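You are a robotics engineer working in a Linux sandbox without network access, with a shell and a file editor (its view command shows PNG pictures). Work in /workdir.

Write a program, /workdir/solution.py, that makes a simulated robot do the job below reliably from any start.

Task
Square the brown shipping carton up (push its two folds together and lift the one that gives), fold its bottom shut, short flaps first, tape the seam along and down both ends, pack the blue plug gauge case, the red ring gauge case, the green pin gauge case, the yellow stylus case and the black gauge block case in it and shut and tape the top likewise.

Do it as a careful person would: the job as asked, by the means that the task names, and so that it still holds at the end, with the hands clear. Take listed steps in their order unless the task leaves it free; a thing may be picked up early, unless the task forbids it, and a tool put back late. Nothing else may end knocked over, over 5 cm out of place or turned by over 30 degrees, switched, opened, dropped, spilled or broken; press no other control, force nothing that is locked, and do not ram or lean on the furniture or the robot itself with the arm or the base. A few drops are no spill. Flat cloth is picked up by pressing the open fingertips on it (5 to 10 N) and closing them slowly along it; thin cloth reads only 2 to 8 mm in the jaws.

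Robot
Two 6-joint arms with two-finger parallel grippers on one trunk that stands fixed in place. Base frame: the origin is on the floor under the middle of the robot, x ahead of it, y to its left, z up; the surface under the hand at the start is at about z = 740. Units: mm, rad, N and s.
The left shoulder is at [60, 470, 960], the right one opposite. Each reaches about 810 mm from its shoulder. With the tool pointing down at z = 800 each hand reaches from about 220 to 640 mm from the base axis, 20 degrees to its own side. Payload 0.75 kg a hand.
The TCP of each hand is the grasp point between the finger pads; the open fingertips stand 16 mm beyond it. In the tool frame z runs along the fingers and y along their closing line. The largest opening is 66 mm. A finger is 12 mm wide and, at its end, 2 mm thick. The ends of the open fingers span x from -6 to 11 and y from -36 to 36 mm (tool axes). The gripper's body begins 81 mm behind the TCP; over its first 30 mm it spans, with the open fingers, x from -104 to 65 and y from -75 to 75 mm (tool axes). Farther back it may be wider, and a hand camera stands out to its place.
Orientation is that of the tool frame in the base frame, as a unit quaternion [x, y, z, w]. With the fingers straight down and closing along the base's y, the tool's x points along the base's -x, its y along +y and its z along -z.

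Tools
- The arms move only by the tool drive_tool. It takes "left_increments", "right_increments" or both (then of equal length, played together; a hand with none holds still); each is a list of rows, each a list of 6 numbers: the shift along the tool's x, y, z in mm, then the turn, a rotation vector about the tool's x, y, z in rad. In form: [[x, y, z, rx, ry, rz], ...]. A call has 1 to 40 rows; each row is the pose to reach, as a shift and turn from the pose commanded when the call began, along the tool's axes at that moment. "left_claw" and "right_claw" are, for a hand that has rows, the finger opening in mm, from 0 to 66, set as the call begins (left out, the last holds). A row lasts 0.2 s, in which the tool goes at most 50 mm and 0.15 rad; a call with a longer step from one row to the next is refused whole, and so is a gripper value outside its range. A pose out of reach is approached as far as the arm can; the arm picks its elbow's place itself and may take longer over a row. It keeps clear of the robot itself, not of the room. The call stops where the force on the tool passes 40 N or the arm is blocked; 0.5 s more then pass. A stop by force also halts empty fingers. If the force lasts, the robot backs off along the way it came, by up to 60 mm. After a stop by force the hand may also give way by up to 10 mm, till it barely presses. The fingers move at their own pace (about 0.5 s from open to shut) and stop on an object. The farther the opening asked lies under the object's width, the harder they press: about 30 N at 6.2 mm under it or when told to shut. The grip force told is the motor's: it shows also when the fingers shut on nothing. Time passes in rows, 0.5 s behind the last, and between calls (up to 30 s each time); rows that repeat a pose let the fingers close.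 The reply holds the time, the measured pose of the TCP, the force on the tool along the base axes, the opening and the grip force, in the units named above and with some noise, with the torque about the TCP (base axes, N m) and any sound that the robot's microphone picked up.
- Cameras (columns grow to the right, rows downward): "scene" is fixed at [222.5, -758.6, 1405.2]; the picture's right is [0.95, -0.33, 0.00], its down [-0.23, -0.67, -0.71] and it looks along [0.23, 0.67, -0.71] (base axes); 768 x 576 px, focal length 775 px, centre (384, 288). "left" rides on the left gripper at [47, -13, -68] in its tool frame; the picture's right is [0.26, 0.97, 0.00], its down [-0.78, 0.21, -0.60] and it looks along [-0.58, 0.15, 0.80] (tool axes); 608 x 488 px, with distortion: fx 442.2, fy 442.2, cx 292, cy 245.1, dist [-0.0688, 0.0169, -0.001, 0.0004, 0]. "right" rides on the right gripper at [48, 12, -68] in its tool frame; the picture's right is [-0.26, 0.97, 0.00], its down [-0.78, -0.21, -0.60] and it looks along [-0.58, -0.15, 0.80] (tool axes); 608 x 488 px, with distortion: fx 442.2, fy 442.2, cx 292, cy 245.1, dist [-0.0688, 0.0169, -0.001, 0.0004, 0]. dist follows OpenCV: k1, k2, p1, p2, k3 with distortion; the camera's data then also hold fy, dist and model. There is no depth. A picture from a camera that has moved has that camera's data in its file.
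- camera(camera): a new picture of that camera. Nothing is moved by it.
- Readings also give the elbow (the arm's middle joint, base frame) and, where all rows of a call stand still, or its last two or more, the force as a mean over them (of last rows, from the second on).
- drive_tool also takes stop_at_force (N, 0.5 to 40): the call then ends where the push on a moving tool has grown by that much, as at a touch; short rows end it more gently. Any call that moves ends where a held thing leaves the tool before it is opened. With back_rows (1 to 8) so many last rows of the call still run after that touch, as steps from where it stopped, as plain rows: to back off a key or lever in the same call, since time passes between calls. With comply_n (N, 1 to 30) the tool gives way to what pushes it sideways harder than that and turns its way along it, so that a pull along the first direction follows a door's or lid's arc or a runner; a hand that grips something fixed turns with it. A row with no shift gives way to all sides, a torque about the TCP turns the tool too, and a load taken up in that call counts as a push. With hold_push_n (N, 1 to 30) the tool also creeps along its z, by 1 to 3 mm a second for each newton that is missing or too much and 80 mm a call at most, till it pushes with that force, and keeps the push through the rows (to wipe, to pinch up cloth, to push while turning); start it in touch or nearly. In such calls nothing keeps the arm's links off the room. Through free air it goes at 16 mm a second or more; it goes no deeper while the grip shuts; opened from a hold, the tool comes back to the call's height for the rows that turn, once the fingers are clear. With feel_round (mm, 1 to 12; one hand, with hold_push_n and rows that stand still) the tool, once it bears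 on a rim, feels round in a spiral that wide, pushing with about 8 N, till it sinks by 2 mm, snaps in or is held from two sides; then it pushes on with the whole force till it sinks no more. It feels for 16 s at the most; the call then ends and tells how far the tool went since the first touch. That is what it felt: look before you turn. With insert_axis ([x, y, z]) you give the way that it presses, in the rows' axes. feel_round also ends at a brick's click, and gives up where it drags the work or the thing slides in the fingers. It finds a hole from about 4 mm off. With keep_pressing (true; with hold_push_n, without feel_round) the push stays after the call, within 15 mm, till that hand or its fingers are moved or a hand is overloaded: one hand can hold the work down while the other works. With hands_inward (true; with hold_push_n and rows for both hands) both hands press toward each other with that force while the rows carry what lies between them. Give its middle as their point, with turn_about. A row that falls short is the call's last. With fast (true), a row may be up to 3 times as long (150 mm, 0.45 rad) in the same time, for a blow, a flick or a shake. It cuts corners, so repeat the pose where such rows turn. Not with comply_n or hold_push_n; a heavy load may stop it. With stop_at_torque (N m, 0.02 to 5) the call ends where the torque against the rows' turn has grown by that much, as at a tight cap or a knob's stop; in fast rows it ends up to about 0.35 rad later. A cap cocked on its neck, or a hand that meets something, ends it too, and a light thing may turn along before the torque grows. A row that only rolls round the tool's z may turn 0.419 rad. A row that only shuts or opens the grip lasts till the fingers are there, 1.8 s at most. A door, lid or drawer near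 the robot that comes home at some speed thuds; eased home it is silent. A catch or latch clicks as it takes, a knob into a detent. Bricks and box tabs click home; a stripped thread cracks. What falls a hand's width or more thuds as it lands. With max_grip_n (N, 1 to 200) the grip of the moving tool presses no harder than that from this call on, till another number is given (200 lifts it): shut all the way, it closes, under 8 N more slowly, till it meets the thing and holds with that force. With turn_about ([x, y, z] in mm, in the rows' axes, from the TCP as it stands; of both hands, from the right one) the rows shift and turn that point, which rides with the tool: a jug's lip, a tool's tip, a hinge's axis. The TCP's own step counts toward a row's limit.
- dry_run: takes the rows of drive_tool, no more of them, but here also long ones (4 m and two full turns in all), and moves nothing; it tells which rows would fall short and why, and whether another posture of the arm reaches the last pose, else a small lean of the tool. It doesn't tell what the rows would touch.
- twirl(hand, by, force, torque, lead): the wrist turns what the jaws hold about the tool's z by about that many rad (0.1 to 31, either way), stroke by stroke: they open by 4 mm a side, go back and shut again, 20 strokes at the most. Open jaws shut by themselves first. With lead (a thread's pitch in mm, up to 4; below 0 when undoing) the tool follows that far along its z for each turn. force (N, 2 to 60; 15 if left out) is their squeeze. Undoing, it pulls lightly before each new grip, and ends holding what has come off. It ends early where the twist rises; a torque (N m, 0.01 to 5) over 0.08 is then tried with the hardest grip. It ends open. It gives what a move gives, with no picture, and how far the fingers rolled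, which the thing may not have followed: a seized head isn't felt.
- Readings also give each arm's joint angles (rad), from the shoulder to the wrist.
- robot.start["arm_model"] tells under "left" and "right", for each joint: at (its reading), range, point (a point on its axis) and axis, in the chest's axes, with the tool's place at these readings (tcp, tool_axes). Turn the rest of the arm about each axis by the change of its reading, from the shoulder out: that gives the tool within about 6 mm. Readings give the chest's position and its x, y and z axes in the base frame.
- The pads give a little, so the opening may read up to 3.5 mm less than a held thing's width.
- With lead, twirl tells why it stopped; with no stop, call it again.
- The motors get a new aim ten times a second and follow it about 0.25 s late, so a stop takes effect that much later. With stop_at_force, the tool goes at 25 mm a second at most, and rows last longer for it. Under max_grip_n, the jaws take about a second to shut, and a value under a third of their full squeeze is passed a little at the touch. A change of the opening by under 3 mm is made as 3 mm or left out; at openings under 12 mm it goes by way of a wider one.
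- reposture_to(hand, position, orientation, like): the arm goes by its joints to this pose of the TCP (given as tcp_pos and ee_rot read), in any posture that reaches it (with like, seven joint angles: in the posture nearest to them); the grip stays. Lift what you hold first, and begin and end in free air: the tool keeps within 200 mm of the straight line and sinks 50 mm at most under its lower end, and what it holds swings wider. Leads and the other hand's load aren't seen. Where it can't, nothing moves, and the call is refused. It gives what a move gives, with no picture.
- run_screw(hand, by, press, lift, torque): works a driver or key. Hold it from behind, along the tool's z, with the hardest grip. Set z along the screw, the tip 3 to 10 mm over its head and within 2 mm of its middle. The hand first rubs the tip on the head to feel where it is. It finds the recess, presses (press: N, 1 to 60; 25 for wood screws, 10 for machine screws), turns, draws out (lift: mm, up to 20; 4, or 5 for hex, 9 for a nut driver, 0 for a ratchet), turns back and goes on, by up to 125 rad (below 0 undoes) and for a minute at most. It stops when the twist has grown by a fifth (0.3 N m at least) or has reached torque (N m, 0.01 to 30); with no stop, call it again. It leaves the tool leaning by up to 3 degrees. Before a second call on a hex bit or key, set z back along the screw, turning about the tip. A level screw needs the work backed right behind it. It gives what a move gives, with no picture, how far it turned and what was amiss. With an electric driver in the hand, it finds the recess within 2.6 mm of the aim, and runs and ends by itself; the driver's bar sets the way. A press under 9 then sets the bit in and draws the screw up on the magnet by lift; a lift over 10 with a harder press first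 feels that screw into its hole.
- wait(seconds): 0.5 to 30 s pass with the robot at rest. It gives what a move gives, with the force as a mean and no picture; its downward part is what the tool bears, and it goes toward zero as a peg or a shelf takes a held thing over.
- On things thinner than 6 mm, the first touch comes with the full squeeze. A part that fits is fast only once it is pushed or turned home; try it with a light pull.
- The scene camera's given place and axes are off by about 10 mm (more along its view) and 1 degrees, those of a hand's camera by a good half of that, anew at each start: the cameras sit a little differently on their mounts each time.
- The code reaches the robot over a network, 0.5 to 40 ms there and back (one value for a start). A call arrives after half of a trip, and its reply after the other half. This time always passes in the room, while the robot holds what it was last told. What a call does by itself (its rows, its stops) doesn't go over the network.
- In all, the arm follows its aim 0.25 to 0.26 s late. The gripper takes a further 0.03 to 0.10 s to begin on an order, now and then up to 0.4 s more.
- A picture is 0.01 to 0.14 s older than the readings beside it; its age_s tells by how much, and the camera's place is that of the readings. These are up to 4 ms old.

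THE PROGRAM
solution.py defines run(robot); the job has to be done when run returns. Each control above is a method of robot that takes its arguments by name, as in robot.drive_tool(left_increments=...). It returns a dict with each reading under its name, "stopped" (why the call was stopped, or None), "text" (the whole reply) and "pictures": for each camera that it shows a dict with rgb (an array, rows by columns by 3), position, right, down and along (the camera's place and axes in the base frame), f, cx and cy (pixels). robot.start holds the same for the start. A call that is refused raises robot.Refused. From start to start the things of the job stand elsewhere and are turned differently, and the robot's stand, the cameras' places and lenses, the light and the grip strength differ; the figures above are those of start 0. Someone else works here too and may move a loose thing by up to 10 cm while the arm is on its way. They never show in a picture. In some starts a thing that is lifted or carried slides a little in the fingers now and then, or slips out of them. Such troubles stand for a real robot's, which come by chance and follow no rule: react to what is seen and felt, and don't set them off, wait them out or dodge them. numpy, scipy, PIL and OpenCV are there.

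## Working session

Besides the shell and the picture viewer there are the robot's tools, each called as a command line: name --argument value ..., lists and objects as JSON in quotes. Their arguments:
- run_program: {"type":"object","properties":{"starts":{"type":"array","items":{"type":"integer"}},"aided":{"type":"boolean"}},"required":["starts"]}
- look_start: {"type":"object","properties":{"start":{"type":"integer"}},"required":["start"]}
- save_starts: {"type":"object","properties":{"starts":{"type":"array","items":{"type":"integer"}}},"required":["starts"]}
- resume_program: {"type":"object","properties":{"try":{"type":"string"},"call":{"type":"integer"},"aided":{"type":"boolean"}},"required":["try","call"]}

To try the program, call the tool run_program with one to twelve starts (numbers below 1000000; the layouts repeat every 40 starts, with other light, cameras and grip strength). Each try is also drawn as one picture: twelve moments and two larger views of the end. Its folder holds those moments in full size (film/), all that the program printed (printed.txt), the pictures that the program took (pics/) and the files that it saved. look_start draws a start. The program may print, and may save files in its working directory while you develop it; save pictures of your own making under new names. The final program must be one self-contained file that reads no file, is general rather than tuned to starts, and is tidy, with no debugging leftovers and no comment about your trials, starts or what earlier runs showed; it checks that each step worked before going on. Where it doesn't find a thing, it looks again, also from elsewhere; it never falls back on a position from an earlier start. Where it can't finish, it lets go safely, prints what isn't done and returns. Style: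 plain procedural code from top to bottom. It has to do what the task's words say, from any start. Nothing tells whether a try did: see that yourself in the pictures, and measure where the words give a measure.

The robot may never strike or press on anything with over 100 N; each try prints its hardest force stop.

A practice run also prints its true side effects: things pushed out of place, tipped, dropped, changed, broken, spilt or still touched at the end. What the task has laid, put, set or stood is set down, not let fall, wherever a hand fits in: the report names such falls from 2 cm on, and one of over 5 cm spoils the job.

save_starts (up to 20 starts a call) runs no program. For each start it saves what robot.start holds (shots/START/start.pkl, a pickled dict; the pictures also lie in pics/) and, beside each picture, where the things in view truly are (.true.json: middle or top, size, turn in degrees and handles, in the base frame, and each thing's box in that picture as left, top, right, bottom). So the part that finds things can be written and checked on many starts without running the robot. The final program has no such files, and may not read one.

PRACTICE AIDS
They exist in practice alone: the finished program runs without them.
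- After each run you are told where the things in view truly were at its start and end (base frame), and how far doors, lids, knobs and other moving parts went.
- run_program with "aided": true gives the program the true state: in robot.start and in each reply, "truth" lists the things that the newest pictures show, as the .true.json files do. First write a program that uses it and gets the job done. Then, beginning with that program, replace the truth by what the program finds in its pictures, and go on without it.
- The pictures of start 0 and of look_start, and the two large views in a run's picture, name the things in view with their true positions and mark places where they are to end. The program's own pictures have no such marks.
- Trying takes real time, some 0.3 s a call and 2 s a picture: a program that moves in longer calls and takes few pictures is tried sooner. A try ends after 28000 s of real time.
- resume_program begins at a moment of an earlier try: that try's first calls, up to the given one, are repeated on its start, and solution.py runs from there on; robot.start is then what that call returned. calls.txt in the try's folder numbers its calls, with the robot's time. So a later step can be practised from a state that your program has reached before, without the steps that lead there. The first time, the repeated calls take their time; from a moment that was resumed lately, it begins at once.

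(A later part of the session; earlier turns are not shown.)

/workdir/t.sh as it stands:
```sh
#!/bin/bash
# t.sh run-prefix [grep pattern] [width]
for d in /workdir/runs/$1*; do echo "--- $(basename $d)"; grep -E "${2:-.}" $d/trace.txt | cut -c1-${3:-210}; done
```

run_program --starts '[118,307,400,247,54,57,60,61]' --aided true

```text
start 118: the program ran to its end; ended at 946 s after 368 calls; force stops 0; side effects: rp block is still touched; picture: runs/070_start118/film.png
truly, at the start (base frame, mm): brown shipping carton middle [410.0, -100.0, 742.0], turned -90.0 degrees; blue plug gauge case middle [492.0, 206.0, 758.0], turned -90.0 degrees; brown shipping carton inside top [365.0, -100.0, 823.0], turned -90.0 degrees; red ring gauge case middle [512.0, 120.0, 759.0], turned -90.0 degrees; green pin gauge case middle [350.0, 120.0, 760.0], turned -90.0 degrees; yellow stylus case middle [365.0, 206.0, 757.0], turned -90.0 degrees; black gauge block case middle [430.0, 120.0, 758.0], turned -90.0 degrees; brown shipping carton left bottom flap middle [323.0, -65.0, 748.0], turned to 0.0 degrees (shut 90.0, open 0.0); brown shipping carton front bottom flap middle [319.0, -100.0, 742.0], turned to 0.0 degrees (shut 90.0, open 0.0); brown shipping carton left wall middle [410.0, -65.0, 748.0], turned to 2.0 degrees (shut 90.0, open 0.0); brown shipping carton back bottom flap middle [319.0, -260.0, 751.0], turned to 0.0 degrees (shut 90.0, open 0.0); grey outgoing tray middle [430.0, 160.0, 748.0], turned -90.0 degrees; brown shipping carton left top flap middle [497.0, -65.0, 748.0], turned to 0.0 degrees (shut 90.0, open 0.0); brown shipping carton back wall middle [410.0, -260.0, 751.0], turned to 178.0 degrees (shut 90.0, open 0.0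); brown shipping carton front top flap middle [501.0, -100.0, 742.0], turned to 0.0 degrees (shut 90.0, open 0.0); brown shipping carton right bottom flap middle [323.0, -295.0, 745.0], turned to -0.0 degrees (shut 90.0, open 0.0)
truly, at the end (base frame, mm): brown shipping carton middle [465.0, -183.0, 792.0], turned -87.0 degrees; blue plug gauge case middle [429.0, -184.0, 761.0], turned 5.0 degrees; brown shipping carton inside top [383.0, -188.0, 748.0], turned -87.0 degrees; red ring gauge case middle [346.0, -164.0, 761.0], turned -91.0 degrees; green pin gauge case middle [350.0, -219.0, 762.0], turned 4.0 degrees; yellow stylus case middle [414.0, -183.0, 788.0], turned 3.0 degrees; black gauge block case middle [347.0, 20.0, 754.0], turned -150.0 degrees; brown shipping carton left wall middle [376.0, -72.0, 792.0], turned to 89.1 degrees (shut 90.0, open 0.0); brown shipping carton left bottom flap middle [379.0, -113.0, 746.0], turned to 90.0 degrees (shut 90.0, open 0.0); brown shipping carton left top flap middle [376.0, -72.0, 880.0], turned to 0.7 degrees (shut 90.0, open 0.0); grey outgoing tray middle [430.0, 160.0, 748.0], turned -90.0 degrees; brown shipping carton back bottom flap middle [342.0, -192.0, 742.0], turned to 90.0 degrees (shut 90.0, open 0.0); brown shipping carton front bottom flap middle [424.0, -185.0, 742.0], turned to 90.3 degrees (shut 90.0, open 0.0); brown shipping carton back wall middle [302.0, -195.0, 792.0], turned to 90.9 degrees (shut 90.0, open 0.0); brown shipping carton back top flap middle [293.0, -195.0, 883.0], turned to -11.9 degrees (shut 90.0, open 0.0); brown shipping carton front top flap middle [475.0, -182.0, 882.0], turned to -14.6 degrees (shut 90.0, open 0.0)
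truly, parts that move: brown shipping carton left bottom flap turns from 90 (shut) to 0 (open) degrees: 0 at the start, 0 to 154.1 on the way, 90 at the end; brown shipping carton front bottom flap turns from 90 (shut) to 0 (open) degrees: 0 at the start, -1.2 to 90.6 on the way, 90.3 at the end; brown shipping carton left wall turns from 90 (shut) to 0 (open) degrees: 2 at the start, 2 to 135 on the way, 89.1 at the end; brown shipping carton back bottom flap turns from 90 (shut) to 0 (open) degrees: 0 at the start, -12.4 to 90.6 on the way, 90 at the end; brown shipping carton left top flap turns from 90 (shut) to 0 (open) degrees: 0 at the start, 0 to 0.7 on the way, 0.7 at the end; brown shipping carton back wall turns from 90 (shut) to 0 (open) degrees: 178 at the start, 45 to 178 on the way, 90.9 at the end; brown shipping carton front top flap turns from 90 (shut) to 0 (open) degrees: 0 at the start, -33.1 to 1.4 on the way, -14.6 at the end; brown shipping carton right bottom flap turns from 90 (shut) to 0 (open) degrees: -0 at the start, -0 to 157.6 on the way, 90 at the end
Trouble while trying to pack the red case: the red case has been moved

start 307: the program ran to its end; ended at 235 s after 139 calls; force stops 0; side effects: none; picture: runs/070_start307/film.png
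truly, at the start (base frame, mm): brown shipping carton middle [314.0, -8.0, 742.0], turned -113.0 degrees; blue plug gauge case middle [392.0, 306.0, 758.0], turned -90.0 degrees; brown shipping carton inside top [273.0, 9.0, 823.0], turned -113.0 degrees; red ring gauge case middle [412.0, 220.0, 759.0], turned -90.0 degrees; green pin gauge case middle [250.0, 220.0, 760.0], turned -90.0 degrees; yellow stylus case middle [265.0, 306.0, 757.0], turned -90.0 degrees; black gauge block case middle [330.0, 220.0, 758.0], turned -90.0 degrees; grey outgoing tray middle [330.0, 260.0, 748.0], turned -90.0 degrees; brown shipping carton left wall middle [327.0, 24.0, 748.0], turned to 2.0 degrees (shut 90.0, open 0.0); brown shipping carton left bottom flap middle [247.0, 58.0, 748.0], turned to 0.0 degrees (shut 90.0, open 0.0); brown shipping carton front bottom flap middle [229.0, 27.0, 742.0], turned to 0.0 degrees (shut 90.0, open 0.0); brown shipping carton left top flap middle [408.0, -10.0, 748.0], turned to 0.0 degrees (shut 90.0, open 0.0); brown shipping carton front top flap middle [398.0, -44.0, 742.0], turned to 0.0 degrees (shut 90.0, open 0.0); brown shipping carton back wall middle [251.0, -156.0, 751.0], turned to 178.0 degrees (shut 90.0, open 0.0); brown shipping carton back bottom flap middle [167.0, -120.0, 751.0], turned to 0.0 degrees (shut 90.0, open 0.0); brown shipping carton back top flap middle [335.0, -191.0, 751.0], turned to 0.0 degrees (shut 90.0, open 0.0)
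truly, at the end (base frame, mm): brown shipping carton middle [314.0, -8.0, 742.0], turned -113.0 degrees; blue plug gauge case middle [392.0, 306.0, 758.0], turned -90.0 degrees; brown shipping carton inside top [273.0, 9.0, 823.0], turned -113.0 degrees; red ring gauge case middle [412.0, 220.0, 759.0], turned -90.0 degrees; green pin gauge case middle [250.0, 220.0, 760.0], turned -90.0 degrees; yellow stylus case middle [265.0, 306.0, 757.0], turned -90.0 degrees; black gauge block case middle [330.0, 220.0, 758.0], turned -90.0 degrees; red tape gun middle [389.0, -377.0, 769.0], turned -8.0 degrees; brown shipping carton left bottom flap middle [247.0, 58.0, 748.0], turned to 0.0 degrees (shut 90.0, open 0.0); brown shipping carton right top flap middle [318.0, -222.0, 745.0], turned to -0.0 degrees (shut 90.0, open 0.0); brown shipping carton back top flap middle [335.0, -191.0, 751.0], turned to 0.0 degrees (shut 90.0, open 0.0); brown shipping carton left wall middle [327.0, 24.0, 748.0], turned to 2.0 degrees (shut 90.0, open 0.0); brown shipping carton front bottom flap middle [229.0, 27.0, 742.0], turned to 0.0 degrees (shut 90.0, open 0.0); grey outgoing tray middle [330.0, 260.0, 748.0], turned -90.0 degrees; brown shipping carton right wall middle [237.0, -188.0, 745.0], turned to 2.0 degrees (shut 90.0, open 0.0); brown shipping carton back wall middle [251.0, -156.0, 751.0], turned to 178.0 degrees (shut 90.0, open 0.0)
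truly, parts that move: brown shipping carton left wall turns from 90 (shut) to 0 (open) degrees: 2 at the start, 2 to 2 on the way, 2 at the end; brown shipping carton left bottom flap turns from 90 (shut) to 0 (open) degrees: 0 at the start, 0 to 0 on the way, 0 at the end; brown shipping carton front bottom flap turns from 90 (shut) to 0 (open) degrees: 0 at the start, 0 to 0 on the way, 0 at the end; brown shipping carton left top flap turns from 90 (shut) to 0 (open) degrees: 0 at the start, 0 to 0 on the way, 0 at the end; brown shipping carton front top flap turns from 90 (shut) to 0 (open) degrees: 0 at the start, 0 to 0 on the way, 0 at the end; brown shipping carton back wall turns from 90 (shut) to 0 (open) degrees: 178 at the start, 178 to 178 on the way, 178 at the end; brown shipping carton back bottom flap turns from 90 (shut) to 0 (open) degrees: 0 at the start, 0 to 0 on the way, 0 at the end; brown shipping carton back top flap turns from 90 (shut) to 0 (open) degrees: 0 at the start, 0 to 0 on the way, 0 at the end
Trouble while trying to square the carton up: there is no room to square the carton
Trouble while trying to square the carton up: there is no room to square the carton
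Trouble while trying to square the carton up: there is no room to square the carton
Trouble while trying to square the carton up: there is no room to square the carton
Trouble while trying to square the carton up: there is no room to square the carton

start 400: the program ran to its end; ended at 1207 s after 440 calls; force stops 0; side effects: none; picture: runs/070_start400/film.png
truly, at the start (base frame, mm): brown shipping carton middle [390.0, -152.0, 742.0], turned -88.0 degrees; blue plug gauge case middle [428.0, 125.0, 758.0], turned -91.0 degrees; brown shipping carton inside top [345.0, -153.0, 823.0], turned -88.0 degrees; red ring gauge case middle [446.0, 38.0, 759.0], turned -91.0 degrees; green pin gauge case middle [284.0, 41.0, 760.0], turned -91.0 degrees; yellow stylus case middle [301.0, 127.0, 757.0], turned -91.0 degrees; black gauge block case middle [364.0, 40.0, 758.0], turned -91.0 degrees; grey outgoing tray middle [365.0, 80.0, 748.0], turned -91.0 degrees; brown shipping carton back wall middle [394.0, -312.0, 751.0], turned to 178.0 degrees (shut 90.0, open 0.0); brown shipping carton back bottom flap middle [303.0, -314.0, 751.0], turned to 0.0 degrees (shut 90.0, open 0.0); brown shipping carton front bottom flap middle [299.0, -154.0, 742.0], turned to 0.0 degrees (shut 90.0, open 0.0); brown shipping carton left wall middle [389.0, -117.0, 748.0], turned to 2.0 degrees (shut 90.0, open 0.0); brown shipping carton left bottom flap middle [302.0, -119.0, 748.0], turned to 0.0 degrees (shut 90.0, open 0.0); brown shipping carton back top flap middle [486.0, -309.0, 751.0], turned to 0.0 degrees (shut 90.0, open 0.0); brown shipping carton front top flap middle [481.0, -149.0, 742.0], turned to 0.0 degrees (shut 90.0, open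 0.0); brown shipping carton left top flap middle [477.0, -114.0, 748.0], turned to 0.0 degrees (shut 90.0, open 0.0)
truly, at the end (base frame, mm): brown shipping carton middle [470.0, -155.0, 792.0], turned -89.0 degrees; red tape gun middle [414.0, -513.0, 769.0], turned 12.0 degrees; yellow polishing cloth middle [400.0, -783.0, 759.0], its own corners [[345.0, -785.0, 741.0], [400.0, -865.0, 741.0], [451.0, -862.0, 745.0], [389.0, -644.0, 741.0]], 27% lying open; grey outgoing tray middle [365.0, 80.0, 748.0], turned -91.0 degrees; brown shipping carton right wall middle [390.0, -275.0, 792.0], turned to 89.1 degrees (shut 90.0, open 0.0)
truly, parts that move: brown shipping carton back wall turns from 90 (shut) to 0 (open) degrees: 178 at the start, 45 to 178 on the way, 90.9 at the end; brown shipping carton back bottom flap turns from 90 (shut) to 0 (open) degrees: 0 at the start, -13 to 90.6 on the way, 90 at the end; brown shipping carton front bottom flap turns from 90 (shut) to 0 (open) degrees: 0 at the start, 0 to 90.8 on the way, 90 at the end; brown shipping carton left wall turns from 90 (shut) to 0 (open) degrees: 2 at the start, 2 to 135 on the way, 89.1 at the end; brown shipping carton left bottom flap turns from 90 (shut) to 0 (open) degrees: 0 at the start, 0 to 151 on the way, 89.7 at the end; brown shipping carton back top flap turns from 90 (shut) to 0 (open) degrees: 0 at the start, -30.6 to 90.7 on the way, 90.7 at the end; brown shipping carton front top flap turns from 90 (shut) to 0 (open) degrees: 0 at the start, -32.8 to 90.6 on the way, 90.3 at the end; brown shipping carton left top flap turns from 90 (shut) to 0 (open) degrees: 0 at the start, 0 to 156.7 on the way, 95.6 at the end

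start 247: the program ran to its end; ended at 1296 s after 484 calls; force stops 0; side effects: none; picture: runs/070_start247/film.png
truly, at the start (base frame, mm): brown shipping carton middle [500.0, -200.0, 742.0], turned -80.0 degrees; blue plug gauge case middle [583.0, 113.0, 758.0], turned -85.0 degrees; brown shipping carton inside top [456.0, -208.0, 823.0], turned -80.0 degrees; red ring gauge case middle [610.0, 29.0, 759.0], turned -85.0 degrees; green pin gauge case middle [449.0, 16.0, 760.0], turned -85.0 degrees; yellow stylus case middle [457.0, 102.0, 757.0], turned -85.0 degrees; black gauge block case middle [529.0, 22.0, 758.0], turned -85.0 degrees; brown shipping carton left bottom flap middle [407.0, -181.0, 748.0], turned to 0.0 degrees (shut 90.0, open 0.0); brown shipping carton front bottom flap middle [410.0, -216.0, 742.0], turned to 0.0 degrees (shut 90.0, open 0.0); brown shipping carton left wall middle [493.0, -165.0, 748.0], turned to 2.0 degrees (shut 90.0, open 0.0); brown shipping carton back bottom flap middle [439.0, -374.0, 751.0], turned to 0.0 degrees (shut 90.0, open 0.0); grey outgoing tray middle [525.0, 62.0, 748.0], turned -85.0 degrees; brown shipping carton back wall middle [529.0, -357.0, 751.0], turned to 178.0 degrees (shut 90.0, open 0.0); brown shipping carton right bottom flap middle [449.0, -408.0, 745.0], turned to -0.0 degrees (shut 90.0, open 0.0); brown shipping carton left top flap middle [579.0, -150.0, 748.0], turned to 0.0 degrees (shut 90.0, open 0.0); brown shipping carton front top flap middle [590.0, -183.0, 742.0], turned to 0.0 degrees (shut 90.0, open 0.0)
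truly, at the end (base frame, mm): brown shipping carton middle [491.0, -189.0, 792.0], turned -92.0 degrees; red tape gun middle [497.0, -553.0, 769.0], turned -5.0 degrees; yellow polishing cloth middle [500.0, -833.0, 759.0], its own corners [[445.0, -835.0, 741.0], [500.0, -915.0, 741.0], [551.0, -912.0, 745.0], [489.0, -695.0, 741.0]], 27% lying open; brown shipping carton right wall middle [404.0, -305.0, 792.0], turned to 88.7 degrees (shut 90.0, open 0.0); brown shipping carton right top flap middle [405.0, -264.0, 835.0], turned to 95.9 degrees (shut 90.0, open 0.0)
truly, parts that move: brown shipping carton left bottom flap turns from 90 (shut) to 0 (open) degrees: 0 at the start, 0 to 148.7 on the way, 89.7 at the end; brown shipping carton front bottom flap turns from 90 (shut) to 0 (open) degrees: 0 at the start, 0 to 90.6 on the way, 90 at the end; brown shipping carton left wall turns from 90 (shut) to 0 (open) degrees: 2 at the start, 2 to 135 on the way, 88.7 at the end; brown shipping carton back bottom flap turns from 90 (shut) to 0 (open) degrees: 0 at the start, -13.4 to 90.6 on the way, 90 at the end; brown shipping carton back wall turns from 90 (shut) to 0 (open) degrees: 178 at the start, 45 to 178 on the way, 91.3 at the end; brown shipping carton right bottom flap turns from 90 (shut) to 0 (open) degrees: -0 at the start, -0 to 159.5 on the way, 89.7 at the end; brown shipping carton left top flap turns from 90 (shut) to 0 (open) degrees: 0 at the start, 0 to 152.9 on the way, 93.1 at the end; brown shipping carton front top flap turns from 90 (shut) to 0 (open) degrees: 0 at the start, -31.7 to 90.4 on the way, 90.2 at the end

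start 54: the program ran to its end; ended at 935 s after 364 calls; force stops 0; side effects: rp block is still touched; picture: runs/070_start54/film.png
truly, at the start (base frame, mm): brown shipping carton middle [465.0, -141.0, 742.0], turned -87.0 degrees; blue plug gauge case middle [536.0, 164.0, 758.0], turned -88.0 degrees; brown shipping carton inside top [420.0, -144.0, 823.0], turned -87.0 degrees; red ring gauge case middle [559.0, 79.0, 759.0], turned -88.0 degrees; green pin gauge case middle [397.0, 73.0, 760.0], turned -88.0 degrees; yellow stylus case middle [409.0, 160.0, 757.0], turned -88.0 degrees; black gauge block case middle [477.0, 76.0, 758.0], turned -88.0 degrees; brown shipping carton front bottom flap middle [374.0, -147.0, 742.0], turned to 0.0 degrees (shut 90.0, open 0.0); brown shipping carton left bottom flap middle [376.0, -111.0, 748.0], turned to 0.0 degrees (shut 90.0, open 0.0); brown shipping carton back bottom flap middle [383.0, -306.0, 751.0], turned to 0.0 degrees (shut 90.0, open 0.0); brown shipping carton left wall middle [463.0, -106.0, 748.0], turned to 2.0 degrees (shut 90.0, open 0.0); grey outgoing tray middle [476.0, 116.0, 748.0], turned -88.0 degrees; brown shipping carton back wall middle [474.0, -301.0, 751.0], turned to 178.0 degrees (shut 90.0, open 0.0); brown shipping carton right bottom flap middle [389.0, -341.0, 745.0], turned to -0.0 degrees (shut 90.0, open 0.0); brown shipping carton right wall middle [476.0, -336.0, 745.0], turned to 2.0 degrees (shut 90.0, open 0.0); brown shipping carton left top flap middle [550.0, -101.0, 748.0], turned to 0.0 degrees (shut 90.0, open 0.0)
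truly, at the end (base frame, mm): brown shipping carton middle [464.0, -245.0, 792.0], turned -85.0 degrees; blue plug gauge case middle [422.0, -251.0, 761.0], turned 2.0 degrees; brown shipping carton inside top [383.0, -251.0, 748.0], turned -85.0 degrees; red ring gauge case middle [345.0, -229.0, 761.0], turned 3.0 degrees; green pin gauge case middle [350.0, -283.0, 762.0], turned -177.0 degrees; yellow stylus case middle [414.0, -248.0, 788.0], turned -176.0 degrees; black gauge block case middle [352.0, -39.0, 755.0], turned 0.0 degrees; brown shipping carton left wall middle [373.0, -136.0, 792.0], turned to 88.8 degrees (shut 90.0, open 0.0); brown shipping carton left bottom flap middle [377.0, -177.0, 746.0], turned to 90.0 degrees (shut 90.0, open 0.0); brown shipping carton left top flap middle [373.0, -137.0, 880.0], turned to 0.8 degrees (shut 90.0, open 0.0); grey outgoing tray middle [476.0, 116.0, 748.0], turned -88.0 degrees; brown shipping carton back bottom flap middle [342.0, -258.0, 742.0], turned to 90.0 degrees (shut 90.0, open 0.0); brown shipping carton front bottom flap middle [424.0, -248.0, 742.0], turned to 90.3 degrees (shut 90.0, open 0.0); brown shipping carton back wall middle [301.0, -261.0, 792.0], turned to 91.2 degrees (shut 90.0, open 0.0); brown shipping carton back top flap middle [293.0, -262.0, 883.0], turned to -12.1 degrees (shut 90.0, open 0.0); brown shipping carton front top flap middle [474.0, -244.0, 882.0], turned to -14.1 degrees (shut 90.0, open 0.0)
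truly, parts that move: brown shipping carton front bottom flap turns from 90 (shut) to 0 (open) degrees: 0 at the start, 0 to 90.6 on the way, 90.3 at the end; brown shipping carton left bottom flap turns from 90 (shut) to 0 (open) degrees: 0 at the start, 0 to 153.3 on the way, 90 at the end; brown shipping carton back bottom flap turns from 90 (shut) to 0 (open) degrees: 0 at the start, -13.1 to 90.5 on the way, 90 at the end; brown shipping carton left wall turns from 90 (shut) to 0 (open) degrees: 2 at the start, 2 to 135 on the way, 88.8 at the end; brown shipping carton back wall turns from 90 (shut) to 0 (open) degrees: 178 at the start, 45 to 178 on the way, 91.2 at the end; brown shipping carton right bottom flap turns from 90 (shut) to 0 (open) degrees: -0 at the start, -0 to 157.8 on the way, 90 at the end; brown shipping carton right wall turns from 90 (shut) to 0 (open) degrees: 2 at the start, 2 to 135 on the way, 88.8 at the end; brown shipping carton left top flap turns from 90 (shut) to 0 (open) degrees: 0 at the start, 0 to 0.8 on the way, 0.8 at the end

start 57: the program ran to its end; ended at 600 s after 255 calls; force stops 0; side effects: rp gun is still touched; picture: runs/070_start57/film.png
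truly, at the start (base frame, mm): brown shipping carton middle [380.0, -134.0, 742.0], turned -84.0 degrees; blue plug gauge case middle [436.0, 154.0, 758.0], turned -86.0 degrees; brown shipping carton inside top [336.0, -138.0, 823.0], turned -84.0 degrees; red ring gauge case middle [462.0, 69.0, 759.0], turned -86.0 degrees; green pin gauge case middle [300.0, 59.0, 760.0], turned -86.0 degrees; yellow stylus case middle [310.0, 146.0, 757.0], turned -86.0 degrees; black gauge block case middle [380.0, 64.0, 758.0], turned -86.0 degrees; brown shipping carton back wall middle [396.0, -293.0, 751.0], turned to 178.0 degrees (shut 90.0, open 0.0); brown shipping carton back top flap middle [487.0, -284.0, 751.0], turned to 0.0 degrees (shut 90.0, open 0.0); brown shipping carton back bottom flap middle [305.0, -302.0, 751.0], turned to 0.0 degrees (shut 90.0, open 0.0); brown shipping carton left wall middle [377.0, -99.0, 748.0], turned to 2.0 degrees (shut 90.0, open 0.0); brown shipping carton front top flap middle [471.0, -125.0, 742.0], turned to 0.0 degrees (shut 90.0, open 0.0); brown shipping carton left top flap middle [464.0, -90.0, 748.0], turned to 0.0 degrees (shut 90.0, open 0.0); brown shipping carton front bottom flap middle [289.0, -143.0, 742.0], turned to 0.0 degrees (shut 90.0, open 0.0); brown shipping carton left bottom flap middle [290.0, -108.0, 748.0], turned to 0.0 degrees (shut 90.0, open 0.0); grey outgoing tray middle [378.0, 104.0, 748.0], turned -86.0 degrees
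truly, at the end (base frame, mm): brown shipping carton middle [312.0, -146.0, 871.0], turned -95.0 degrees; blue plug gauge case middle [436.0, 154.0, 758.0], turned -86.0 degrees; brown shipping carton inside top [394.0, -154.0, 916.0], turned -95.0 degrees; red ring gauge case middle [462.0, 69.0, 759.0], turned -86.0 degrees; green pin gauge case middle [300.0, 59.0, 760.0], turned -86.0 degrees; yellow stylus case middle [310.0, 146.0, 757.0], turned -86.0 degrees; black gauge block case middle [380.0, 64.0, 758.0], turned -86.0 degrees; brown shipping carton right bottom flap middle [388.0, -233.0, 913.0], turned to 97.2 degrees (shut 90.0, open 0.0); brown shipping carton left bottom flap middle [399.0, -80.0, 916.0], turned to 93.4 degrees (shut 90.0, open 0.0); brown shipping carton right wall middle [383.0, -273.0, 871.0], turned to 88.1 degrees (shut 90.0, open 0.0); brown shipping carton left wall middle [404.0, -40.0, 871.0], turned to 88.1 degrees (shut 90.0, open 0.0); brown shipping carton front bottom flap middle [353.0, -150.0, 922.0], turned to 90.3 degrees (shut 90.0, open 0.0); brown shipping carton back bottom flap middle [434.0, -163.0, 922.0], turned to 90.4 degrees (shut 90.0, open 0.0); red tape gun middle [239.0, -277.0, 812.0], turned -26.0 degrees; brown shipping carton right top flap middle [383.0, -273.0, 784.0], turned to 0.0 degrees (shut 90.0, open 0.0); brown shipping carton left top flap middle [404.0, -40.0, 784.0], turned to -0.0 degrees (shut 90.0, open 0.0)
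truly, parts that move: brown shipping carton back wall turns from 90 (shut) to 0 (open) degrees: 178 at the start, 45 to 178 on the way, 91.9 at the end; brown shipping carton back top flap turns from 90 (shut) to 0 (open) degrees: 0 at the start, -0.6 to 0.7 on the way, 0.7 at the end; brown shipping carton back bottom flap turns from 90 (shut) to 0 (open) degrees: 0 at the start, -12.6 to 90.5 on the way, 90.4 at the end; brown shipping carton left wall turns from 90 (shut) to 0 (open) degrees: 2 at the start, 2 to 135 on the way, 88.1 at the end; brown shipping carton front top flap turns from 90 (shut) to 0 (open) degrees: 0 at the start, -0.5 to 1.4 on the way, 0.2 at the end; brown shipping carton left top flap turns from 90 (shut) to 0 (open) degrees: 0 at the start, 0 to 0 on the way, -0 at the end; brown shipping carton front bottom flap turns from 90 (shut) to 0 (open) degrees: 0 at the start, 0 to 90.4 on the way, 90.3 at the end; brown shipping carton left bottom flap turns from 90 (shut) to 0 (open) degrees: 0 at the start, 0 to 153.1 on the way, 93.4 at the end
Trouble while trying to tape the seam: stopped in row 28 (right hand): the held thing left the tool; the commanded pose is now the measured one
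Trouble while trying to tape the seam: the tape gun is not to be seen
Trouble while trying to tape the seam: the tape gun is not to be seen
Trouble while trying to tape the seam: the tape gun is not to be seen
Trouble while trying to tape the seam: the tape gun is not to be seen

start 60: the program ran to its end; ended at 1198 s after 446 calls; force stops 0; side effects: none; picture: runs/070_start60/film.png
truly, at the start (base frame, mm): brown shipping carton middle [453.0, -208.0, 742.0], turned -97.0 degrees; blue plug gauge case middle [482.0, 97.0, 758.0], turned -90.0 degrees; brown shipping carton inside top [409.0, -203.0, 823.0], turned -97.0 degrees; red ring gauge case middle [501.0, 11.0, 759.0], turned -90.0 degrees; green pin gauge case middle [339.0, 12.0, 760.0], turned -90.0 degrees; yellow stylus case middle [355.0, 98.0, 757.0], turned -90.0 degrees; black gauge block case middle [419.0, 12.0, 758.0], turned -90.0 degrees; grey outgoing tray middle [419.0, 52.0, 748.0], turned -90.0 degrees; brown shipping carton left bottom flap middle [370.0, -164.0, 748.0], turned to 0.0 degrees (shut 90.0, open 0.0); brown shipping carton front bottom flap middle [363.0, -198.0, 742.0], turned to 0.0 degrees (shut 90.0, open 0.0); brown shipping carton left wall middle [457.0, -174.0, 748.0], turned to 2.0 degrees (shut 90.0, open 0.0); brown shipping carton back bottom flap middle [344.0, -357.0, 751.0], turned to 0.0 degrees (shut 90.0, open 0.0); brown shipping carton back wall middle [435.0, -367.0, 751.0], turned to 178.0 degrees (shut 90.0, open 0.0); brown shipping carton right bottom flap middle [344.0, -392.0, 745.0], turned to -0.0 degrees (shut 90.0, open 0.0); brown shipping carton left top flap middle [544.0, -183.0, 748.0], turned to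 0.0 degrees (shut 90.0, open 0.0); brown shipping carton front top flap middle [544.0, -219.0, 742.0], turned to 0.0 degrees (shut 90.0, open 0.0)
truly, at the end (base frame, mm): brown shipping carton middle [472.0, -196.0, 792.0], turned -90.0 degrees; red tape gun middle [403.0, -553.0, 769.0], turned -1.0 degrees; yellow polishing cloth middle [401.0, -833.0, 759.0], its own corners [[345.0, -835.0, 741.0], [400.0, -915.0, 741.0], [451.0, -912.0, 745.0], [390.0, -694.0, 741.0]], 27% lying open; brown shipping carton right wall middle [390.0, -315.0, 792.0], turned to 88.6 degrees (shut 90.0, open 0.0); brown shipping carton right top flap middle [389.0, -274.0, 833.0], turned to 98.2 degrees (shut 90.0, open 0.0)
truly, parts that move: brown shipping carton left bottom flap turns from 90 (shut) to 0 (open) degrees: 0 at the start, 0 to 150.8 on the way, 89.7 at the end; brown shipping carton front bottom flap turns from 90 (shut) to 0 (open) degrees: 0 at the start, 0 to 90.6 on the way, 90 at the end; brown shipping carton left wall turns from 90 (shut) to 0 (open) degrees: 2 at the start, 2 to 135 on the way, 88.6 at the end; brown shipping carton back bottom flap turns from 90 (shut) to 0 (open) degrees: 0 at the start, -13.6 to 90.6 on the way, 90 at the end; brown shipping carton back wall turns from 90 (shut) to 0 (open) degrees: 178 at the start, 45 to 178 on the way, 91.4 at the end; brown shipping carton right bottom flap turns from 90 (shut) to 0 (open) degrees: -0 at the start, -0 to 160.3 on the way, 89.7 at the end; brown shipping carton left top flap turns from 90 (shut) to 0 (open) degrees: 0 at the start, 0 to 151.2 on the way, 93.7 at the end; brown shipping carton front top flap turns from 90 (shut) to 0 (open) degrees: 0 at the start, -33.1 to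 90.5 on the way, 90.2 at the end

start 61: the program ran to its end; ended at 638 s after 257 calls; force stops 0; side effects: none; picture: runs/070_start61/film.png
truly, at the start (base frame, mm): brown shipping carton middle [354.0, -210.0, 742.0], turned -82.0 degrees; blue plug gauge case middle [412.0, 132.0, 758.0], turned -77.0 degrees; brown shipping carton inside top [309.0, -216.0, 823.0], turned -82.0 degrees; red ring gauge case middle [451.0, 52.0, 759.0], turned -77.0 degrees; green pin gauge case middle [293.0, 16.0, 760.0], turned -77.0 degrees; yellow stylus case middle [288.0, 103.0, 757.0], turned -77.0 degrees; black gauge block case middle [371.0, 34.0, 758.0], turned -77.0 degrees; brown shipping carton back top flap middle [466.0, -356.0, 751.0], turned to 0.0 degrees (shut 90.0, open 0.0); brown shipping carton back wall middle [375.0, -369.0, 751.0], turned to 178.0 degrees (shut 90.0, open 0.0); grey outgoing tray middle [362.0, 73.0, 748.0], turned -77.0 degrees; brown shipping carton back bottom flap middle [285.0, -381.0, 751.0], turned to 0.0 degrees (shut 90.0, open 0.0); brown shipping carton front top flap middle [444.0, -198.0, 742.0], turned to 0.0 degrees (shut 90.0, open 0.0); brown shipping carton left top flap middle [435.0, -164.0, 748.0], turned to 0.0 degrees (shut 90.0, open 0.0); brown shipping carton left wall middle [349.0, -176.0, 748.0], turned to 2.0 degrees (shut 90.0, open 0.0); red tape gun middle [462.0, -597.0, 769.0], turned 1.0 degrees; brown shipping carton front bottom flap middle [263.0, -223.0, 742.0], turned to 0.0 degrees (shut 90.0, open 0.0)
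truly, at the end (base frame, mm): brown shipping carton middle [303.0, -168.0, 871.0], turned -93.0 degrees; blue plug gauge case middle [412.0, 132.0, 758.0], turned -77.0 degrees; brown shipping carton inside top [385.0, -171.0, 916.0], turned -93.0 degrees; red ring gauge case middle [451.0, 52.0, 759.0], turned -77.0 degrees; green pin gauge case middle [293.0, 16.0, 760.0], turned -77.0 degrees; yellow stylus case middle [288.0, 103.0, 757.0], turned -77.0 degrees; black gauge block case middle [371.0, 34.0, 758.0], turned -77.0 degrees; brown shipping carton right bottom flap middle [382.0, -250.0, 914.0], turned to 95.9 degrees (shut 90.0, open 0.0); brown shipping carton left bottom flap middle [387.0, -97.0, 915.0], turned to 94.6 degrees (shut 90.0, open 0.0); brown shipping carton right wall middle [379.0, -290.0, 871.0], turned to 88.6 degrees (shut 90.0, open 0.0); brown shipping carton left wall middle [390.0, -57.0, 871.0], turned to 88.6 degrees (shut 90.0, open 0.0); brown shipping carton front bottom flap middle [344.0, -170.0, 922.0], turned to 90.5 degrees (shut 90.0, open 0.0); brown shipping carton back bottom flap middle [426.0, -177.0, 922.0], turned to 90.2 degrees (shut 90.0, open 0.0); brown shipping carton right top flap middle [379.0, -289.0, 784.0], turned to 0.8 degrees (shut 90.0, open 0.0); brown shipping carton left top flap middle [390.0, -57.0, 784.0], turned to -0.0 degrees (shut 90.0, open 0.0); brown shipping carton back wall middle [466.0, -179.0, 871.0], turned to 91.4 degrees (shut 90.0, open 0.0)
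truly, parts that move: brown shipping carton back top flap turns from 90 (shut) to 0 (open) degrees: 0 at the start, -1 to 0.8 on the way, 0.8 at the end; brown shipping carton back wall turns from 90 (shut) to 0 (open) degrees: 178 at the start, 45 to 178 on the way, 91.4 at the end; brown shipping carton back bottom flap turns from 90 (shut) to 0 (open) degrees: 0 at the start, -13.2 to 90.5 on the way, 90.2 at the end; brown shipping carton front top flap turns from 90 (shut) to 0 (open) degrees: 0 at the start, -1.2 to 1.6 on the way, 0.1 at the end; brown shipping carton left top flap turns from 90 (shut) to 0 (open) degrees: 0 at the start, 0 to 0 on the way, -0 at the end; brown shipping carton left wall turns from 90 (shut) to 0 (open) degrees: 2 at the start, 2 to 135 on the way, 88.6 at the end; brown shipping carton front bottom flap turns from 90 (shut) to 0 (open) degrees: 0 at the start, 0 to 90.5 on the way, 90.5 at the end; brown shipping carton left bottom flap turns from 90 (shut) to 0 (open) degrees: 0 at the start, 0 to 151.3 on the way, 94.6 at the end
Trouble while trying to tape the seam: stopped in row 8 (right hand): the held thing left the tool; the commanded pose is now the measured one
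Trouble while trying to tape the seam: right hand out of reach, approached as far as the arm can
Trouble while trying to tape the seam: right hand out of reach, approached as far as the arm can
Trouble while trying to tape the seam: right hand out of reach, approached as far as the arm can
Trouble while trying to tape the seam: right hand out of reach, approached as far as the arm can
```

```bash
cd /workdir; ./t.sh 070 '!!|GAVE|FAILED|Error|File|nudge|tint|\. [0-9]+ (case|spot|held)' 200 | head -120
```

```text
--- 070_start118
   . 129 held [24 244 -5 0 0] 0.83 [110 340 130] roller[363 -415 918] sw24 rock1 rel[263 8 -6]
   . 149 held [23 245 -5 4 1] 0.85 [110 340 130] roller[378 -404 918] sw23 rock5 rel[259 15 -6]
   . 178 tint 19.38152
   . 180 tint 17.980423
  !!  Trouble('the red case has been moved') ['pack:667', 'take_case:592', 'check:29']
   . 271 spot red [370 23 1] 0.9335487 [370 21 755] y32
   . 275 case [371 21 31] 1.06 ('red', (48, 48, 30)) [370 21 755] y32
   . 349 nudge left [25 0 0]
#352 slide<nudge l[319 23 768] e[-1 3 -2] F[-1 0 14] w0   | BBF=90 BTF=-12 FBF=90 FTF=-15 LBF=90 LW=89 M[383 -189 793] y3 t-0,-90 
#353 slide<nudge l[348 22 768] e[3 2 -2] F[-7 6 8] w0   | BBF=90 BTF=-12 FBF=90 FTF=-15 LBF=90 LW=89 M[383 -189 793] y3 t-0,-90 
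#354 slide<nudge l[347 20 829] e[2 0 -1] F[-1 2 -4] w0   | BBF=90 BTF=-12 FBF=90 FTF=-15 LBF=90 LW=89 M[383 -189 793] y3 t-0,-90 
   . 356 spot label [347 18 1] 0.85014796 [348 19 754] y-150
   . 360 case [348 18 31] 0.6 ('label', (50, 40, 28)) [348 19 754] y-150
   . 362 spot label [222 -507 1] 0.0 [348 19 754] y-150
   . 362 spot black [312 -79 0] 0.72238976 [348 19 754] y-150
  !!  KeyError('black') ['pack:667', 'take_case:597']
FAILED Traceback (most recent call last):
  File "/workdir/dev/hx.py", line 87, in go
    if not attempt(*step): log('GAVE UP'); return
  File "/workdir/dev/hx.py", line 60, in attempt
  File "/workdir/dev/job.py", line 717, in attempt
  File "/workdir/dev/hx.py", line 56, in inner
  File "/workdir/dev/job.py", line 667, in pack
  File "/workdir/dev/job.py", line 597, in take_case
KeyError: 'black'
--- 070_start247
   . 138 held [22 246 3 0 1] 0.9 [-34 320 201] roller[386 -428 914] sw20 rock0 rel[244 8 -9]
   . 158 held [22 245 -1 5 1] 0.92 [-37 355 130] roller[391 -426 915] sw21 rock5 rel[243 12 -9]
   . 187 tint 18.642456
   . 189 tint 18.304495
   . 406 held [21 245 -1 0 1] 0.96 [-37 355 130] roller[400 -432 913] sw20 rock0 rel[245 2 68]
   . 413 held [26 245 -1 0 1] 0.97 [-37 355 130] roller[406 -450 911] sw25 rock0 rel[262 9 66]
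   . 433 held [25 246 -1 5 1] 0.95 [-37 355 130] roller[414 -441 914] sw25 rock5 rel[252 16 69]
   . 466 tint 19.589445
   . 468 tint 19.781553
--- 070_start307
  !!  Trouble('there is no room to square the carton') ['square:243', 'lay_out:226', 'check:29']
  !!  Trouble('there is no room to square the carton') ['square:243', 'lay_out:226', 'check:29']
  !!  Trouble('there is no room to square the carton') ['square:243', 'lay_out:226', 'check:29']
  !!  Trouble('there is no room to square the carton') ['square:243', 'lay_out:226', 'check:29']
  !!  Trouble('there is no room to square the carton') ['square:243', 'lay_out:226', 'check:29']
GAVE UP
--- 070_start400
   . 139 held [22 244 -5 0 0] 0.84 [110 340 130] roller[373 -408 914] sw21 rock1 rel[252 9 -9]
   . 159 held [22 245 -4 5 0] 0.89 [110 340 130] roller[386 -400 917] sw21 rock6 rel[249 17 -7]
   . 188 tint 20.765282
   . 190 tint 19.233519
   . 374 held [23 245 -3 -1 -2] 0.95 [-34 320 201] roller[397 -419 915] sw22 rock1 rel[256 2 70]
   . 394 held [22 247 -7 5 1] 0.89 [116 358 53] roller[411 -415 915] sw23 rock5 rel[258 18 70]
   . 423 tint 20.922956
   . 425 tint 18.479387
--- 070_start54
   . 130 held [23 244 -4 0 1] 0.88 [-34 320 201] roller[366 -417 914] sw22 rock1 rel[256 1 -10]
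   . 150 held [21 243 -5 6 5] 0.87 [110 340 130] roller[389 -406 917] sw22 rock6 rel[251 17 -6]
   . 179 tint 20.144451
   . 181 tint 21.285702
   . 333 nudge left [25 0 0]
#336 slide<nudge l[318 -40 768] e[-2 2 -2] F[-4 8 14] w0   | BBF=90 BTF=-12 FBF=90 FTF=-14 LBF=90 LW=89 M[383 -253 793] y5 t0,-90 
#337 slide<nudge l[347 -40 769] e[2 2 -1] F[-8 9 7] w0   | BBF=90 BTF=-12 FBF=90 FTF=-14 LBF=90 LW=89 M[383 -253 793] y5 t0,-90 
#338 slide<nudge l[347 -40 829] e[2 1 -1] F[-1 1 -4] w0   | BBF=90 BTF=-12 FBF=90 FTF=-14 LBF=90 LW=89 M[383 -253 793] y5 t0,-90 
   . 340 spot label [348 -46 0] 0.8953355 [351 -44 754] y0
   . 344 case [349 -45 1] 0.6 ('label', (50, 40, 28)) [351 -44 754] y0
   . 346 spot label [518 214 0] 0.8649827 [351 -44 754] y0
   . 350 case [484 218 210] 0.11 ('black', (50, 40, 28)) [351 -44 754] y0
   . 352 spot label [270 -534 1] 0.0 [351 -44 754] y0
   . 352 spot black [358 -31 -1] 0.7153424 [351 -44 754] y0
   . 356 case [349 -45 0] 0.6 ('label', (50, 40, 28)) [351 -44 754] y0
   . 358 spot label [270 -534 1] 0.0 [351 -44 754] y0
   . 358 spot black [425 -271 -2] 0.32854587 [351 -44 754] y0
  !!  KeyError('black') ['pack:667', 'take_case:597']
FAILED Traceback (most recent call last):
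  File "/workdir/dev/hx.py", line 87, in go
    if not attempt(*step): log('GAVE UP'); return
  File "/workdir/dev/hx.py", line 60, in attempt
  File "/workdir/dev/job.py", line 717, in attempt
  File "/workdir/dev/hx.py", line 56, in inner
  File "/workdir/dev/job.py", line 667, in pack
  File "/workdir/dev/job.py", line 597, in take_case
KeyError: 'black'
--- 070_start57
   . 143 held [32 247 -4 -1 -3] 0.88 [-37 355 130] roller[388 -458 915] sw32 rock-0 rel[295 25 -9]
   . 163 held [32 248 -5 2 -1] 0.82 [110 340 130] roller[386 -452 914] sw31 rock2 rel[295 20 -9]
  !!  Trouble('stopped in row 28 (right hand): the held thing left the tool; the commanded pose is now the measured one') ['tape_up:426', 'strip:401', 'move:223', 'play:194']
  !!  Trouble('the tape gun is not to be seen') ['tape_up:422', 'take_gun:368', 'grip_gun:138', 'locate_gun:94']
  !!  Trouble('the tape gun is not to be seen') ['tape_up:422', 'take_gun:368', 'grip_gun:138', 'locate_gun:94']
  !!  Trouble('the tape gun is not to be seen') ['tape_up:422', 'take_gun:368', 'grip_gun:138', 'locate_gun:94']
  !!  Trouble('the tape gun is not to be seen') ['tape_up:422', 'take_gun:368', 'grip_gun:138', 'locate_gun:94']
GAVE UP
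--- 070_start60
   . 138 held [20 245 -3 0 -1] 0.94 [-34 320 201] roller[361 -429 914] sw19 rock1 rel[247 5 -9]
   . 145 held [25 246 -2 0 0] 0.88 [-34 320 201] roller[369 -449 912] sw25 rock1 rel[266 14 -11]
   . 165 held [25 248 0 5 -3] 0.93 [-37 355 130] roller[379 -433 915] sw23 rock6 rel[253 18 -9]
   . 194 tint 18.934948
   . 196 tint 21.82501
   . 373 held [18 249 -8 -1 -2] 0.93 [-37 355 130] roller[386 -437 912] sw15 rock1 rel[239 -3 68]
   . 380 held [25 249 -8 -1 -3] 0.94 [-37 355 130] roller[398 -466 909] sw23 rock1 rel[268 9 65]
   . 400 held [25 251 -8 4 -2] 0.93 [-37 355 130] roller[416 -455 912] sw23 rock6 rel[257 26 67]
   . 429 tint 18.708
   . 431 tint 20.71424
--- 070_start61
   . 139 held [40 250 -3 -1 -2] 0.88 [-34 320 201] roller[408 -496 918] sw40 rock1 rel[320 43 -6]
   . 146 held [27 249 -1 0 0] 0.95 [-34 320 201] roller[382 -445 909] sw27 rock0 rel[271 14 -14]
   . 166 held [26 251 -1 5 -2] 0.94 [-34 320 201] roller[401 -431 911] sw26 rock6 rel[256 28 -12]
  !!  Trouble('stopped in row 8 (right hand): the held thing left the tool; the commanded pose is now the measured one') ['tape_up:426', 'strip:402', 'listen:390', 'move:223', 'play:194']
  !!  Trouble('right hand out of reach, approached as far as the arm can') ['tape_up:422', 'take_gun:368', 'grip_gun:140', 'travel:332', 'move:223', 'play:194']
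  !!  Trouble('right hand out of reach, approached as far as the arm can') ['tape_up:422', 'take_gun:368', 'grip_gun:140', 'travel:332', 'move:223', 'play:194']
  !!  Trouble('right hand out of reach, approached as far as the arm can') ['tape_up:422', 'take_gun:368', 'grip_gun:140', 'travel:332', 'move:223', 'play:194']
  !!  Trouble('right hand out of reach, approached as far as the arm can') ['tape_up:422', 'take_gun:368', 'grip_gun:140', 'travel:332', 'move:223', 'play:194']
GAVE UP
```

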